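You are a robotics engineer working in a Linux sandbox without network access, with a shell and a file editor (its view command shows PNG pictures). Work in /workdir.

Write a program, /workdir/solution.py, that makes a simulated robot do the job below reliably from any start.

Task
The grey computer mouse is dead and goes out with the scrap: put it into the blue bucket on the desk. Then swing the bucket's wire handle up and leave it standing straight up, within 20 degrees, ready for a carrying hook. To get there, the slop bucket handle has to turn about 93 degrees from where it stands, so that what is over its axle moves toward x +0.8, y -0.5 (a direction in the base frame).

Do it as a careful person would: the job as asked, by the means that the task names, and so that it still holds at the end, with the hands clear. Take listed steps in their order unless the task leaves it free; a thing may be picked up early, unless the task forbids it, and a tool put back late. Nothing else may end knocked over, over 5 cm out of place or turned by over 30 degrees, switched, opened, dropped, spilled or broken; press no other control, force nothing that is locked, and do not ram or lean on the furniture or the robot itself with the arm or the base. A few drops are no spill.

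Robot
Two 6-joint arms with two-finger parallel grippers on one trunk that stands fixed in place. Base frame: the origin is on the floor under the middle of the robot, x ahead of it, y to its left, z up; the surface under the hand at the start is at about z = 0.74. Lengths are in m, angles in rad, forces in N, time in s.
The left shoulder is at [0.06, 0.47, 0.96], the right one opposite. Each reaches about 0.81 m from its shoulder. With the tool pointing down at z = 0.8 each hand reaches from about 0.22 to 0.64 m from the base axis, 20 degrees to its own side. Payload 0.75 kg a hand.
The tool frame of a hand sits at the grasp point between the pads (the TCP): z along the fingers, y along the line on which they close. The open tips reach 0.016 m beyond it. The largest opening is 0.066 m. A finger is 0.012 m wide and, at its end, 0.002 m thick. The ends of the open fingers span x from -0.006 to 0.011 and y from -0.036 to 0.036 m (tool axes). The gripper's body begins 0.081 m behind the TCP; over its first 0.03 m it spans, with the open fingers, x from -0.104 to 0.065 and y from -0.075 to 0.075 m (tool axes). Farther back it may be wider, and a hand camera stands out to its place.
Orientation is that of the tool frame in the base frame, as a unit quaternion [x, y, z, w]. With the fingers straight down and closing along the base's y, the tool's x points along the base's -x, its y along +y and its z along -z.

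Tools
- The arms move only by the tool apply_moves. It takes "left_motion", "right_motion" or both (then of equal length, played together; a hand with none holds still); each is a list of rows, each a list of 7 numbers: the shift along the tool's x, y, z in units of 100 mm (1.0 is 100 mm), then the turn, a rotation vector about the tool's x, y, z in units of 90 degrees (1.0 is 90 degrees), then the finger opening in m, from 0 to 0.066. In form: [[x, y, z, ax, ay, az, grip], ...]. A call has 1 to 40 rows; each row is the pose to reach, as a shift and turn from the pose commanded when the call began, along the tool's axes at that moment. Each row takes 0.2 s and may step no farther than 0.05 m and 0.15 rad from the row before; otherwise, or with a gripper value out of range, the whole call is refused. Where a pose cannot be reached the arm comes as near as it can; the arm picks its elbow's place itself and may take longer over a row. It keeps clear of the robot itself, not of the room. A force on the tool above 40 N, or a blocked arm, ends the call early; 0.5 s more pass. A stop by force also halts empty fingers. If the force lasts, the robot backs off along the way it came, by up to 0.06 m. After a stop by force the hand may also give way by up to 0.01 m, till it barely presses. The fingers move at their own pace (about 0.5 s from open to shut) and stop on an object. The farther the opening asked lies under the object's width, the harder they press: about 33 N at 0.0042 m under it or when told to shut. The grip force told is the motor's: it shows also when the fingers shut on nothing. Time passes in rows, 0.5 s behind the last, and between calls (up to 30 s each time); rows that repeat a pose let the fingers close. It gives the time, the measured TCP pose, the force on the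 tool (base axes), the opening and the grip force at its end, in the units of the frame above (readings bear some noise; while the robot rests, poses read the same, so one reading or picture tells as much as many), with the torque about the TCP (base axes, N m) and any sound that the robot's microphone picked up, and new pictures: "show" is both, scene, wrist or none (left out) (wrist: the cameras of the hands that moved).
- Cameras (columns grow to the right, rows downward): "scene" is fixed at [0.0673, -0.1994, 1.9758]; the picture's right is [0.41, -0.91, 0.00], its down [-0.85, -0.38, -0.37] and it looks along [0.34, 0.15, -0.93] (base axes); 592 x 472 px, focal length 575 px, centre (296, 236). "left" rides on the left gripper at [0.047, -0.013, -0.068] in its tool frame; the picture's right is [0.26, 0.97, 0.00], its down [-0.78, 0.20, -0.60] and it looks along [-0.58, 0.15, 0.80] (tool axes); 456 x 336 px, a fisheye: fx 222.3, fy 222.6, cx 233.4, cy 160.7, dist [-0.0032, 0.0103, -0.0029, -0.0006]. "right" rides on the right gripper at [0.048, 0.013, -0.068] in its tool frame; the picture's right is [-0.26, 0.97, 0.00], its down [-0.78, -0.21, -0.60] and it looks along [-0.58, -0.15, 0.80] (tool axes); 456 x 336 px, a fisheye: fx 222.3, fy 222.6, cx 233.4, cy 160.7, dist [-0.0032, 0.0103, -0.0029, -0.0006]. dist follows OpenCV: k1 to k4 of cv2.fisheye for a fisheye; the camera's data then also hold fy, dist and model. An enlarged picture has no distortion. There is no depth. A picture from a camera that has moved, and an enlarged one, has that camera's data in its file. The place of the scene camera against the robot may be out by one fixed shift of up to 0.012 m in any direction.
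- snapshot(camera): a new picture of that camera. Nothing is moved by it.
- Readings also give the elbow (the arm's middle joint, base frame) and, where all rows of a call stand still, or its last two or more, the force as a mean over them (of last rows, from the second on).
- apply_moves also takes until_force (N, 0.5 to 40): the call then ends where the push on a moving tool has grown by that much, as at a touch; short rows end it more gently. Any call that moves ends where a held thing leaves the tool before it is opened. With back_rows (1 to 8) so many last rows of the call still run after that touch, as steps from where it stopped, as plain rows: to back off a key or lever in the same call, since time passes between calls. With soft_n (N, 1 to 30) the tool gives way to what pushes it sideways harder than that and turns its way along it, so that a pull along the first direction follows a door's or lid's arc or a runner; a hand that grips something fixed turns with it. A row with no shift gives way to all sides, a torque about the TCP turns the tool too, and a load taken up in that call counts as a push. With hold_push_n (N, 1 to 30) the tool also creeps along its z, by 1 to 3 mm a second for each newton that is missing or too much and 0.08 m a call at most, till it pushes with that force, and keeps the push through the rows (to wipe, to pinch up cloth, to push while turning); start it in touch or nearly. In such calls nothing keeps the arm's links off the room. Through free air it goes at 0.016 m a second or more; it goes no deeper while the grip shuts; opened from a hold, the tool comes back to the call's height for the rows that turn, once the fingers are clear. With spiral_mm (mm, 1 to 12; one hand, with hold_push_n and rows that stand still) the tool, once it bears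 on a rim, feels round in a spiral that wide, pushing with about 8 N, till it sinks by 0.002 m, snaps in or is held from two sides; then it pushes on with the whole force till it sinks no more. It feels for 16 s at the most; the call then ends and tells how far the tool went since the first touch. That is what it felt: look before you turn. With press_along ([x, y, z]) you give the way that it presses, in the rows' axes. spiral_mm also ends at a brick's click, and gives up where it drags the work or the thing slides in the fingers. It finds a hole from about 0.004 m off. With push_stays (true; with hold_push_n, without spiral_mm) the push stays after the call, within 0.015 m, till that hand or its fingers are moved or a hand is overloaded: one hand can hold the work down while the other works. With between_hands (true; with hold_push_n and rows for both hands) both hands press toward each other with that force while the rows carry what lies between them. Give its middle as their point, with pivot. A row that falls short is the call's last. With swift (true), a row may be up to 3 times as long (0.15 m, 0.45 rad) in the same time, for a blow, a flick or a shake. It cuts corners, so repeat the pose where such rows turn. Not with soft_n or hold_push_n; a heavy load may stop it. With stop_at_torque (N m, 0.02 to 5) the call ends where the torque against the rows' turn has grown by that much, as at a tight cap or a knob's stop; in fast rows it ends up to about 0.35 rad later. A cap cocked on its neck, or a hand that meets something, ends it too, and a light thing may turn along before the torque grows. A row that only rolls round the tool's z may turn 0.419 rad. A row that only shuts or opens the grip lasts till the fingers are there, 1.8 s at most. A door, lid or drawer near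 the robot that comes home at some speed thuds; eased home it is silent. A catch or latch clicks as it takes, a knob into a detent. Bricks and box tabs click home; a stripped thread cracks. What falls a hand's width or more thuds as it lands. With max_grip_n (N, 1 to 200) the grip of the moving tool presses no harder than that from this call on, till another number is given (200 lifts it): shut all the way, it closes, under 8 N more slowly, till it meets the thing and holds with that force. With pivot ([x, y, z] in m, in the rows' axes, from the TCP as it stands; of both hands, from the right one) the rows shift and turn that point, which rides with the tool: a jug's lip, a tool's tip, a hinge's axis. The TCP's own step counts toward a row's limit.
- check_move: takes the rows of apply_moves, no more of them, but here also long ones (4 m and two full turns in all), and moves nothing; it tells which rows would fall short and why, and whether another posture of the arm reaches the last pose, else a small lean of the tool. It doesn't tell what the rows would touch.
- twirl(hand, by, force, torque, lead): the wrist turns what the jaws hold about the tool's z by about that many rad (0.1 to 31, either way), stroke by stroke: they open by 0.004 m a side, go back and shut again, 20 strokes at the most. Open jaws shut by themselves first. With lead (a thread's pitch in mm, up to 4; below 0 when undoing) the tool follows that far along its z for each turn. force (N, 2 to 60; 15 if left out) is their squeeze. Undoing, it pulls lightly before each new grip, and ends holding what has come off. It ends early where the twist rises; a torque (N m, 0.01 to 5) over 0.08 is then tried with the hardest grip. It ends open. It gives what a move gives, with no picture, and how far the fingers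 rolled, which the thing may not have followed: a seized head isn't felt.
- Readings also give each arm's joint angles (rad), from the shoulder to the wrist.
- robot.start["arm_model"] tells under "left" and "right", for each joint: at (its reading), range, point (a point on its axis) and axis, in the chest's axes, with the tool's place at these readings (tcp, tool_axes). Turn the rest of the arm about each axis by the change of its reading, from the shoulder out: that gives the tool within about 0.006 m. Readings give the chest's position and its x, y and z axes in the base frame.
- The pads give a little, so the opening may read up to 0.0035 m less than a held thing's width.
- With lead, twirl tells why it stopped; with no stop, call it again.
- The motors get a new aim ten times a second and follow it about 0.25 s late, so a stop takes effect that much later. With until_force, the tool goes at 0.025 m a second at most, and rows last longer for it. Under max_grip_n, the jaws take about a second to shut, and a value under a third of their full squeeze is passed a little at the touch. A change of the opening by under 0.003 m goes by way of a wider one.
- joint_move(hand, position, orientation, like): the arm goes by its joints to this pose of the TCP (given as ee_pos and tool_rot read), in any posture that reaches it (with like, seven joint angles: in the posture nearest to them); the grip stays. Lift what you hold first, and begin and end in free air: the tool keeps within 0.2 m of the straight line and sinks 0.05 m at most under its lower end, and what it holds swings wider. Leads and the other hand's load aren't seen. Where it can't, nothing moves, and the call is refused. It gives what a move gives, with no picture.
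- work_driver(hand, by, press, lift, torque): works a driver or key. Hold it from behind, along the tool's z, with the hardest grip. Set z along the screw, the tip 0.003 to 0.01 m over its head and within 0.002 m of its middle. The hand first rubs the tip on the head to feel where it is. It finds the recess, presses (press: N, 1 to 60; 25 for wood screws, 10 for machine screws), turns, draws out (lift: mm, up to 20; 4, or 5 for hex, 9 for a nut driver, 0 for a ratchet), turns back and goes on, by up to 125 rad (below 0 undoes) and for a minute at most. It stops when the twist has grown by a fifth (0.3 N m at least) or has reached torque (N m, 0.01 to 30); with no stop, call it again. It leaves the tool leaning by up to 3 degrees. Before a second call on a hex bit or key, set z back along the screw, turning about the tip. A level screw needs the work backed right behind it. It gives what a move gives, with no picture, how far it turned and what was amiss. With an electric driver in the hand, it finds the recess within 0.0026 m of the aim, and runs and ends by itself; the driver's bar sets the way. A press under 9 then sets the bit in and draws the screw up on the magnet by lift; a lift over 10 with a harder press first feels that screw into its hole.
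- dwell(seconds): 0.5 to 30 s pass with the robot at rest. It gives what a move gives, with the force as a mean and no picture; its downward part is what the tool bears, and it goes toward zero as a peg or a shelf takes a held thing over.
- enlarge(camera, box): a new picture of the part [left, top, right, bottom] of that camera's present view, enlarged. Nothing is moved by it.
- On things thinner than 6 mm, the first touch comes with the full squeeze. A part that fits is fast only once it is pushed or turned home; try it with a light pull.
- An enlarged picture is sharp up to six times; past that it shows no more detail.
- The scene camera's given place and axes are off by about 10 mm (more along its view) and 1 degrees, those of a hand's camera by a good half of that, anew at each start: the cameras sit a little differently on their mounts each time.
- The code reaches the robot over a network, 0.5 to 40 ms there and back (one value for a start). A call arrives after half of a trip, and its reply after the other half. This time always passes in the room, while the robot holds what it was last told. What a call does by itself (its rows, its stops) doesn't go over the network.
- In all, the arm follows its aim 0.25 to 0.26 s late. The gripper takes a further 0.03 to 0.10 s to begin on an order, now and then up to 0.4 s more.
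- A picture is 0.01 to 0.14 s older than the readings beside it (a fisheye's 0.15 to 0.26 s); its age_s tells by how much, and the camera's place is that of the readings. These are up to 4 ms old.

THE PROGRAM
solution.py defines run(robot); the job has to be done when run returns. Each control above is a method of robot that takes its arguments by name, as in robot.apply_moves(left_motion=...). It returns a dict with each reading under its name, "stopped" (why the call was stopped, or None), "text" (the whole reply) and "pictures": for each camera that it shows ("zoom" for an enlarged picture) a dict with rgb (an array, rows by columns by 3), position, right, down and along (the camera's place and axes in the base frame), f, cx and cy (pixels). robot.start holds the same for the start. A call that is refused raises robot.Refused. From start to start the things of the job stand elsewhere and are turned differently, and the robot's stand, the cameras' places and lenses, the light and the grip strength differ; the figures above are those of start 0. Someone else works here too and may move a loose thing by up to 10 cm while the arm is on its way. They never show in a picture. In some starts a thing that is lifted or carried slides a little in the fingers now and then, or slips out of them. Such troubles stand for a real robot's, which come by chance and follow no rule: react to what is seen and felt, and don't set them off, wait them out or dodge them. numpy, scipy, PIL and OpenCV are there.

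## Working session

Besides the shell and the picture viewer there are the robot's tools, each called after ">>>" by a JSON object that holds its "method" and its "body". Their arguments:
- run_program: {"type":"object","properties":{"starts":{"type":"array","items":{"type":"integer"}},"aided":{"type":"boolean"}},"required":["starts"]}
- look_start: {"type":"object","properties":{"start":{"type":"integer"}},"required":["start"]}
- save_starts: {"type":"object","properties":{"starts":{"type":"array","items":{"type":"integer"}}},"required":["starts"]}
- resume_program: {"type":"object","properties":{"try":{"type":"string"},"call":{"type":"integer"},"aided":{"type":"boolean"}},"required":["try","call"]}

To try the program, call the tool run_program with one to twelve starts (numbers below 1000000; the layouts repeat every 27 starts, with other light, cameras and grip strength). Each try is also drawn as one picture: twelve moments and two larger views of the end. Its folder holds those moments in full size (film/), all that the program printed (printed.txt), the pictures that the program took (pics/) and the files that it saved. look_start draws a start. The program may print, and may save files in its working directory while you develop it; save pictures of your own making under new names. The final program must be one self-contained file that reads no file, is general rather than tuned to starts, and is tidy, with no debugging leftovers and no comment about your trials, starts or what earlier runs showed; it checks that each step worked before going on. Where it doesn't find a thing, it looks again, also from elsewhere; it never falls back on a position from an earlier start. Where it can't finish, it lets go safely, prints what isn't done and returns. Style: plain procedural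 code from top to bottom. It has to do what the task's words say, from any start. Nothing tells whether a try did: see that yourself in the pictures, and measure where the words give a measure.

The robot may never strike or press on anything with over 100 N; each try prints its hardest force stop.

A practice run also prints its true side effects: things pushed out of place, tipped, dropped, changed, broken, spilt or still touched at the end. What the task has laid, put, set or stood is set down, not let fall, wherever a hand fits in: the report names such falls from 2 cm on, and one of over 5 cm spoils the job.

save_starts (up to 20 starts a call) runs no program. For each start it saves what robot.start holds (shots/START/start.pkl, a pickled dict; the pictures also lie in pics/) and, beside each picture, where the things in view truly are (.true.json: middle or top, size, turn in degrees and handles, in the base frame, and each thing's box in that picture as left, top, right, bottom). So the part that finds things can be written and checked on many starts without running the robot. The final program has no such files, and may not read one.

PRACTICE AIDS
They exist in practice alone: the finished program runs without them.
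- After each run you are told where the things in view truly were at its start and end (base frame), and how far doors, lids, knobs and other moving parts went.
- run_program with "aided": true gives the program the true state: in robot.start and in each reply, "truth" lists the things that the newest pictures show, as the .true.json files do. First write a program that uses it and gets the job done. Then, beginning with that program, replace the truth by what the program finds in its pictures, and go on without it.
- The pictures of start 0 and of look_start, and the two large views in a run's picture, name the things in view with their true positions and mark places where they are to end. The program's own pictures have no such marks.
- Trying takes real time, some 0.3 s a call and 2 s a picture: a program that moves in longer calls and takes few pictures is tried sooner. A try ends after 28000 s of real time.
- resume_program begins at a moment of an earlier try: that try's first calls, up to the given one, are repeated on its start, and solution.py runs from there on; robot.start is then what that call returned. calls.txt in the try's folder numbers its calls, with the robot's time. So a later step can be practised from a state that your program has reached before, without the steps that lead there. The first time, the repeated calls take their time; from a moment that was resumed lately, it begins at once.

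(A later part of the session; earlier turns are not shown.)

View /workdir/runs/054_start325/film.png

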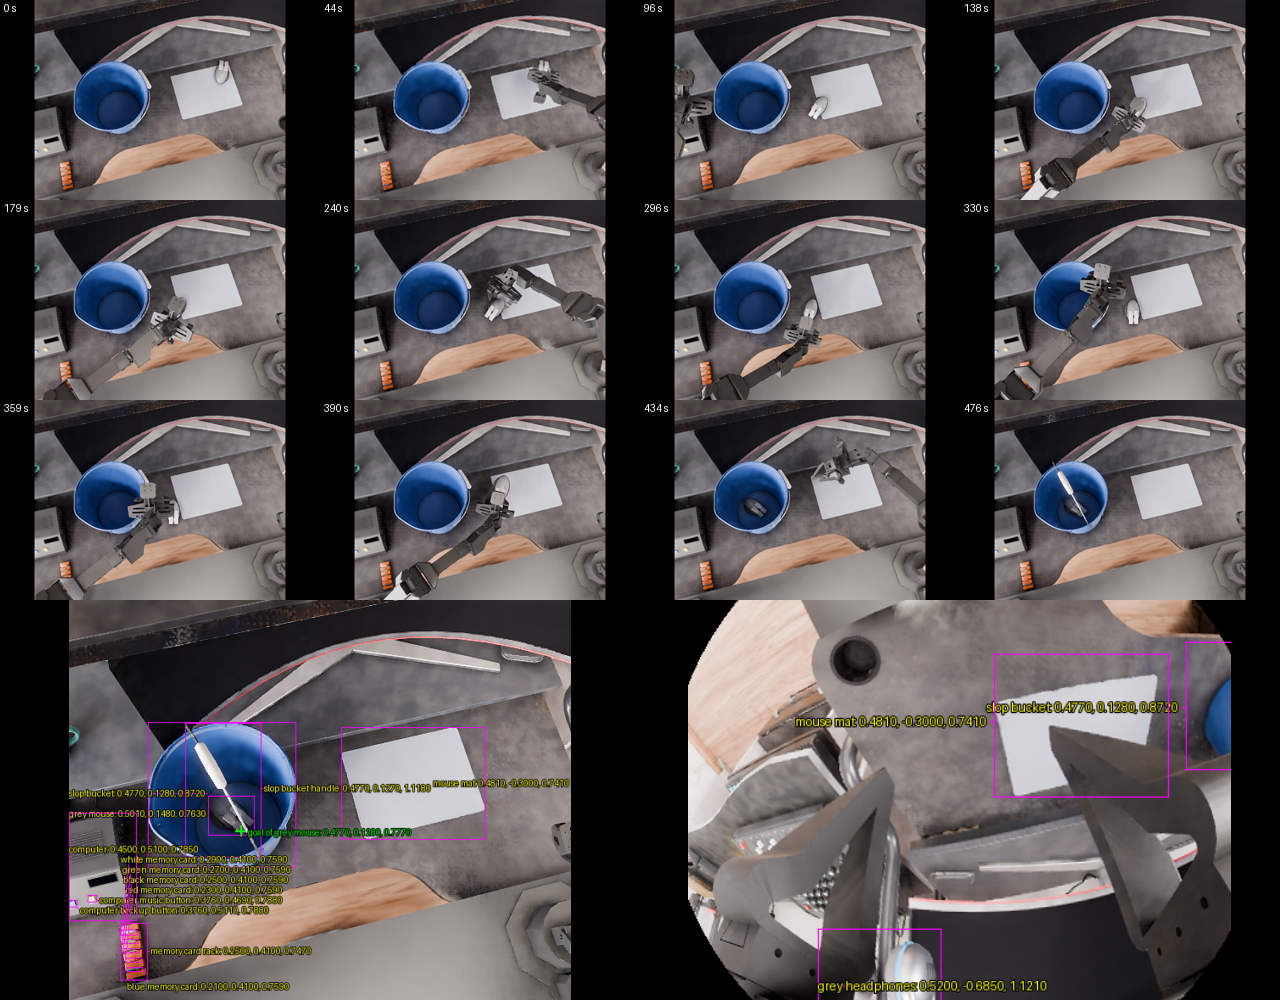

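```bash
cd /workdir; n=0; t=0; s=0; for d in runs/*_start*; do if cmp -s $d/solution.py solution.py; then n=$((n+1)); c=$(grep -c slipped $d/printed.txt); if [ $c -gt 0 ]; then t=$((t+1)); s=$((s+c)); echo -n "$(basename $d):$c "; fi; grep -H -v -E "slipped|lies in the bucket" $d/printed.txt; fi; done; echo; echo "tries $n, with slips $t, slips $s"; cmp solution.py dev/solution_v9.py && echo same
```

```text
049_start274:1 050_start284:1 050_start290:1 051_start292:1 051_start298:3 051_start300:1 053_start309:1 053_start311:4 053_start314:2 054_start320:1 054_start321:1 054_start323:1 054_start324:1 054_start325:3 
tries 60, with slips 14, slips 22
same
```

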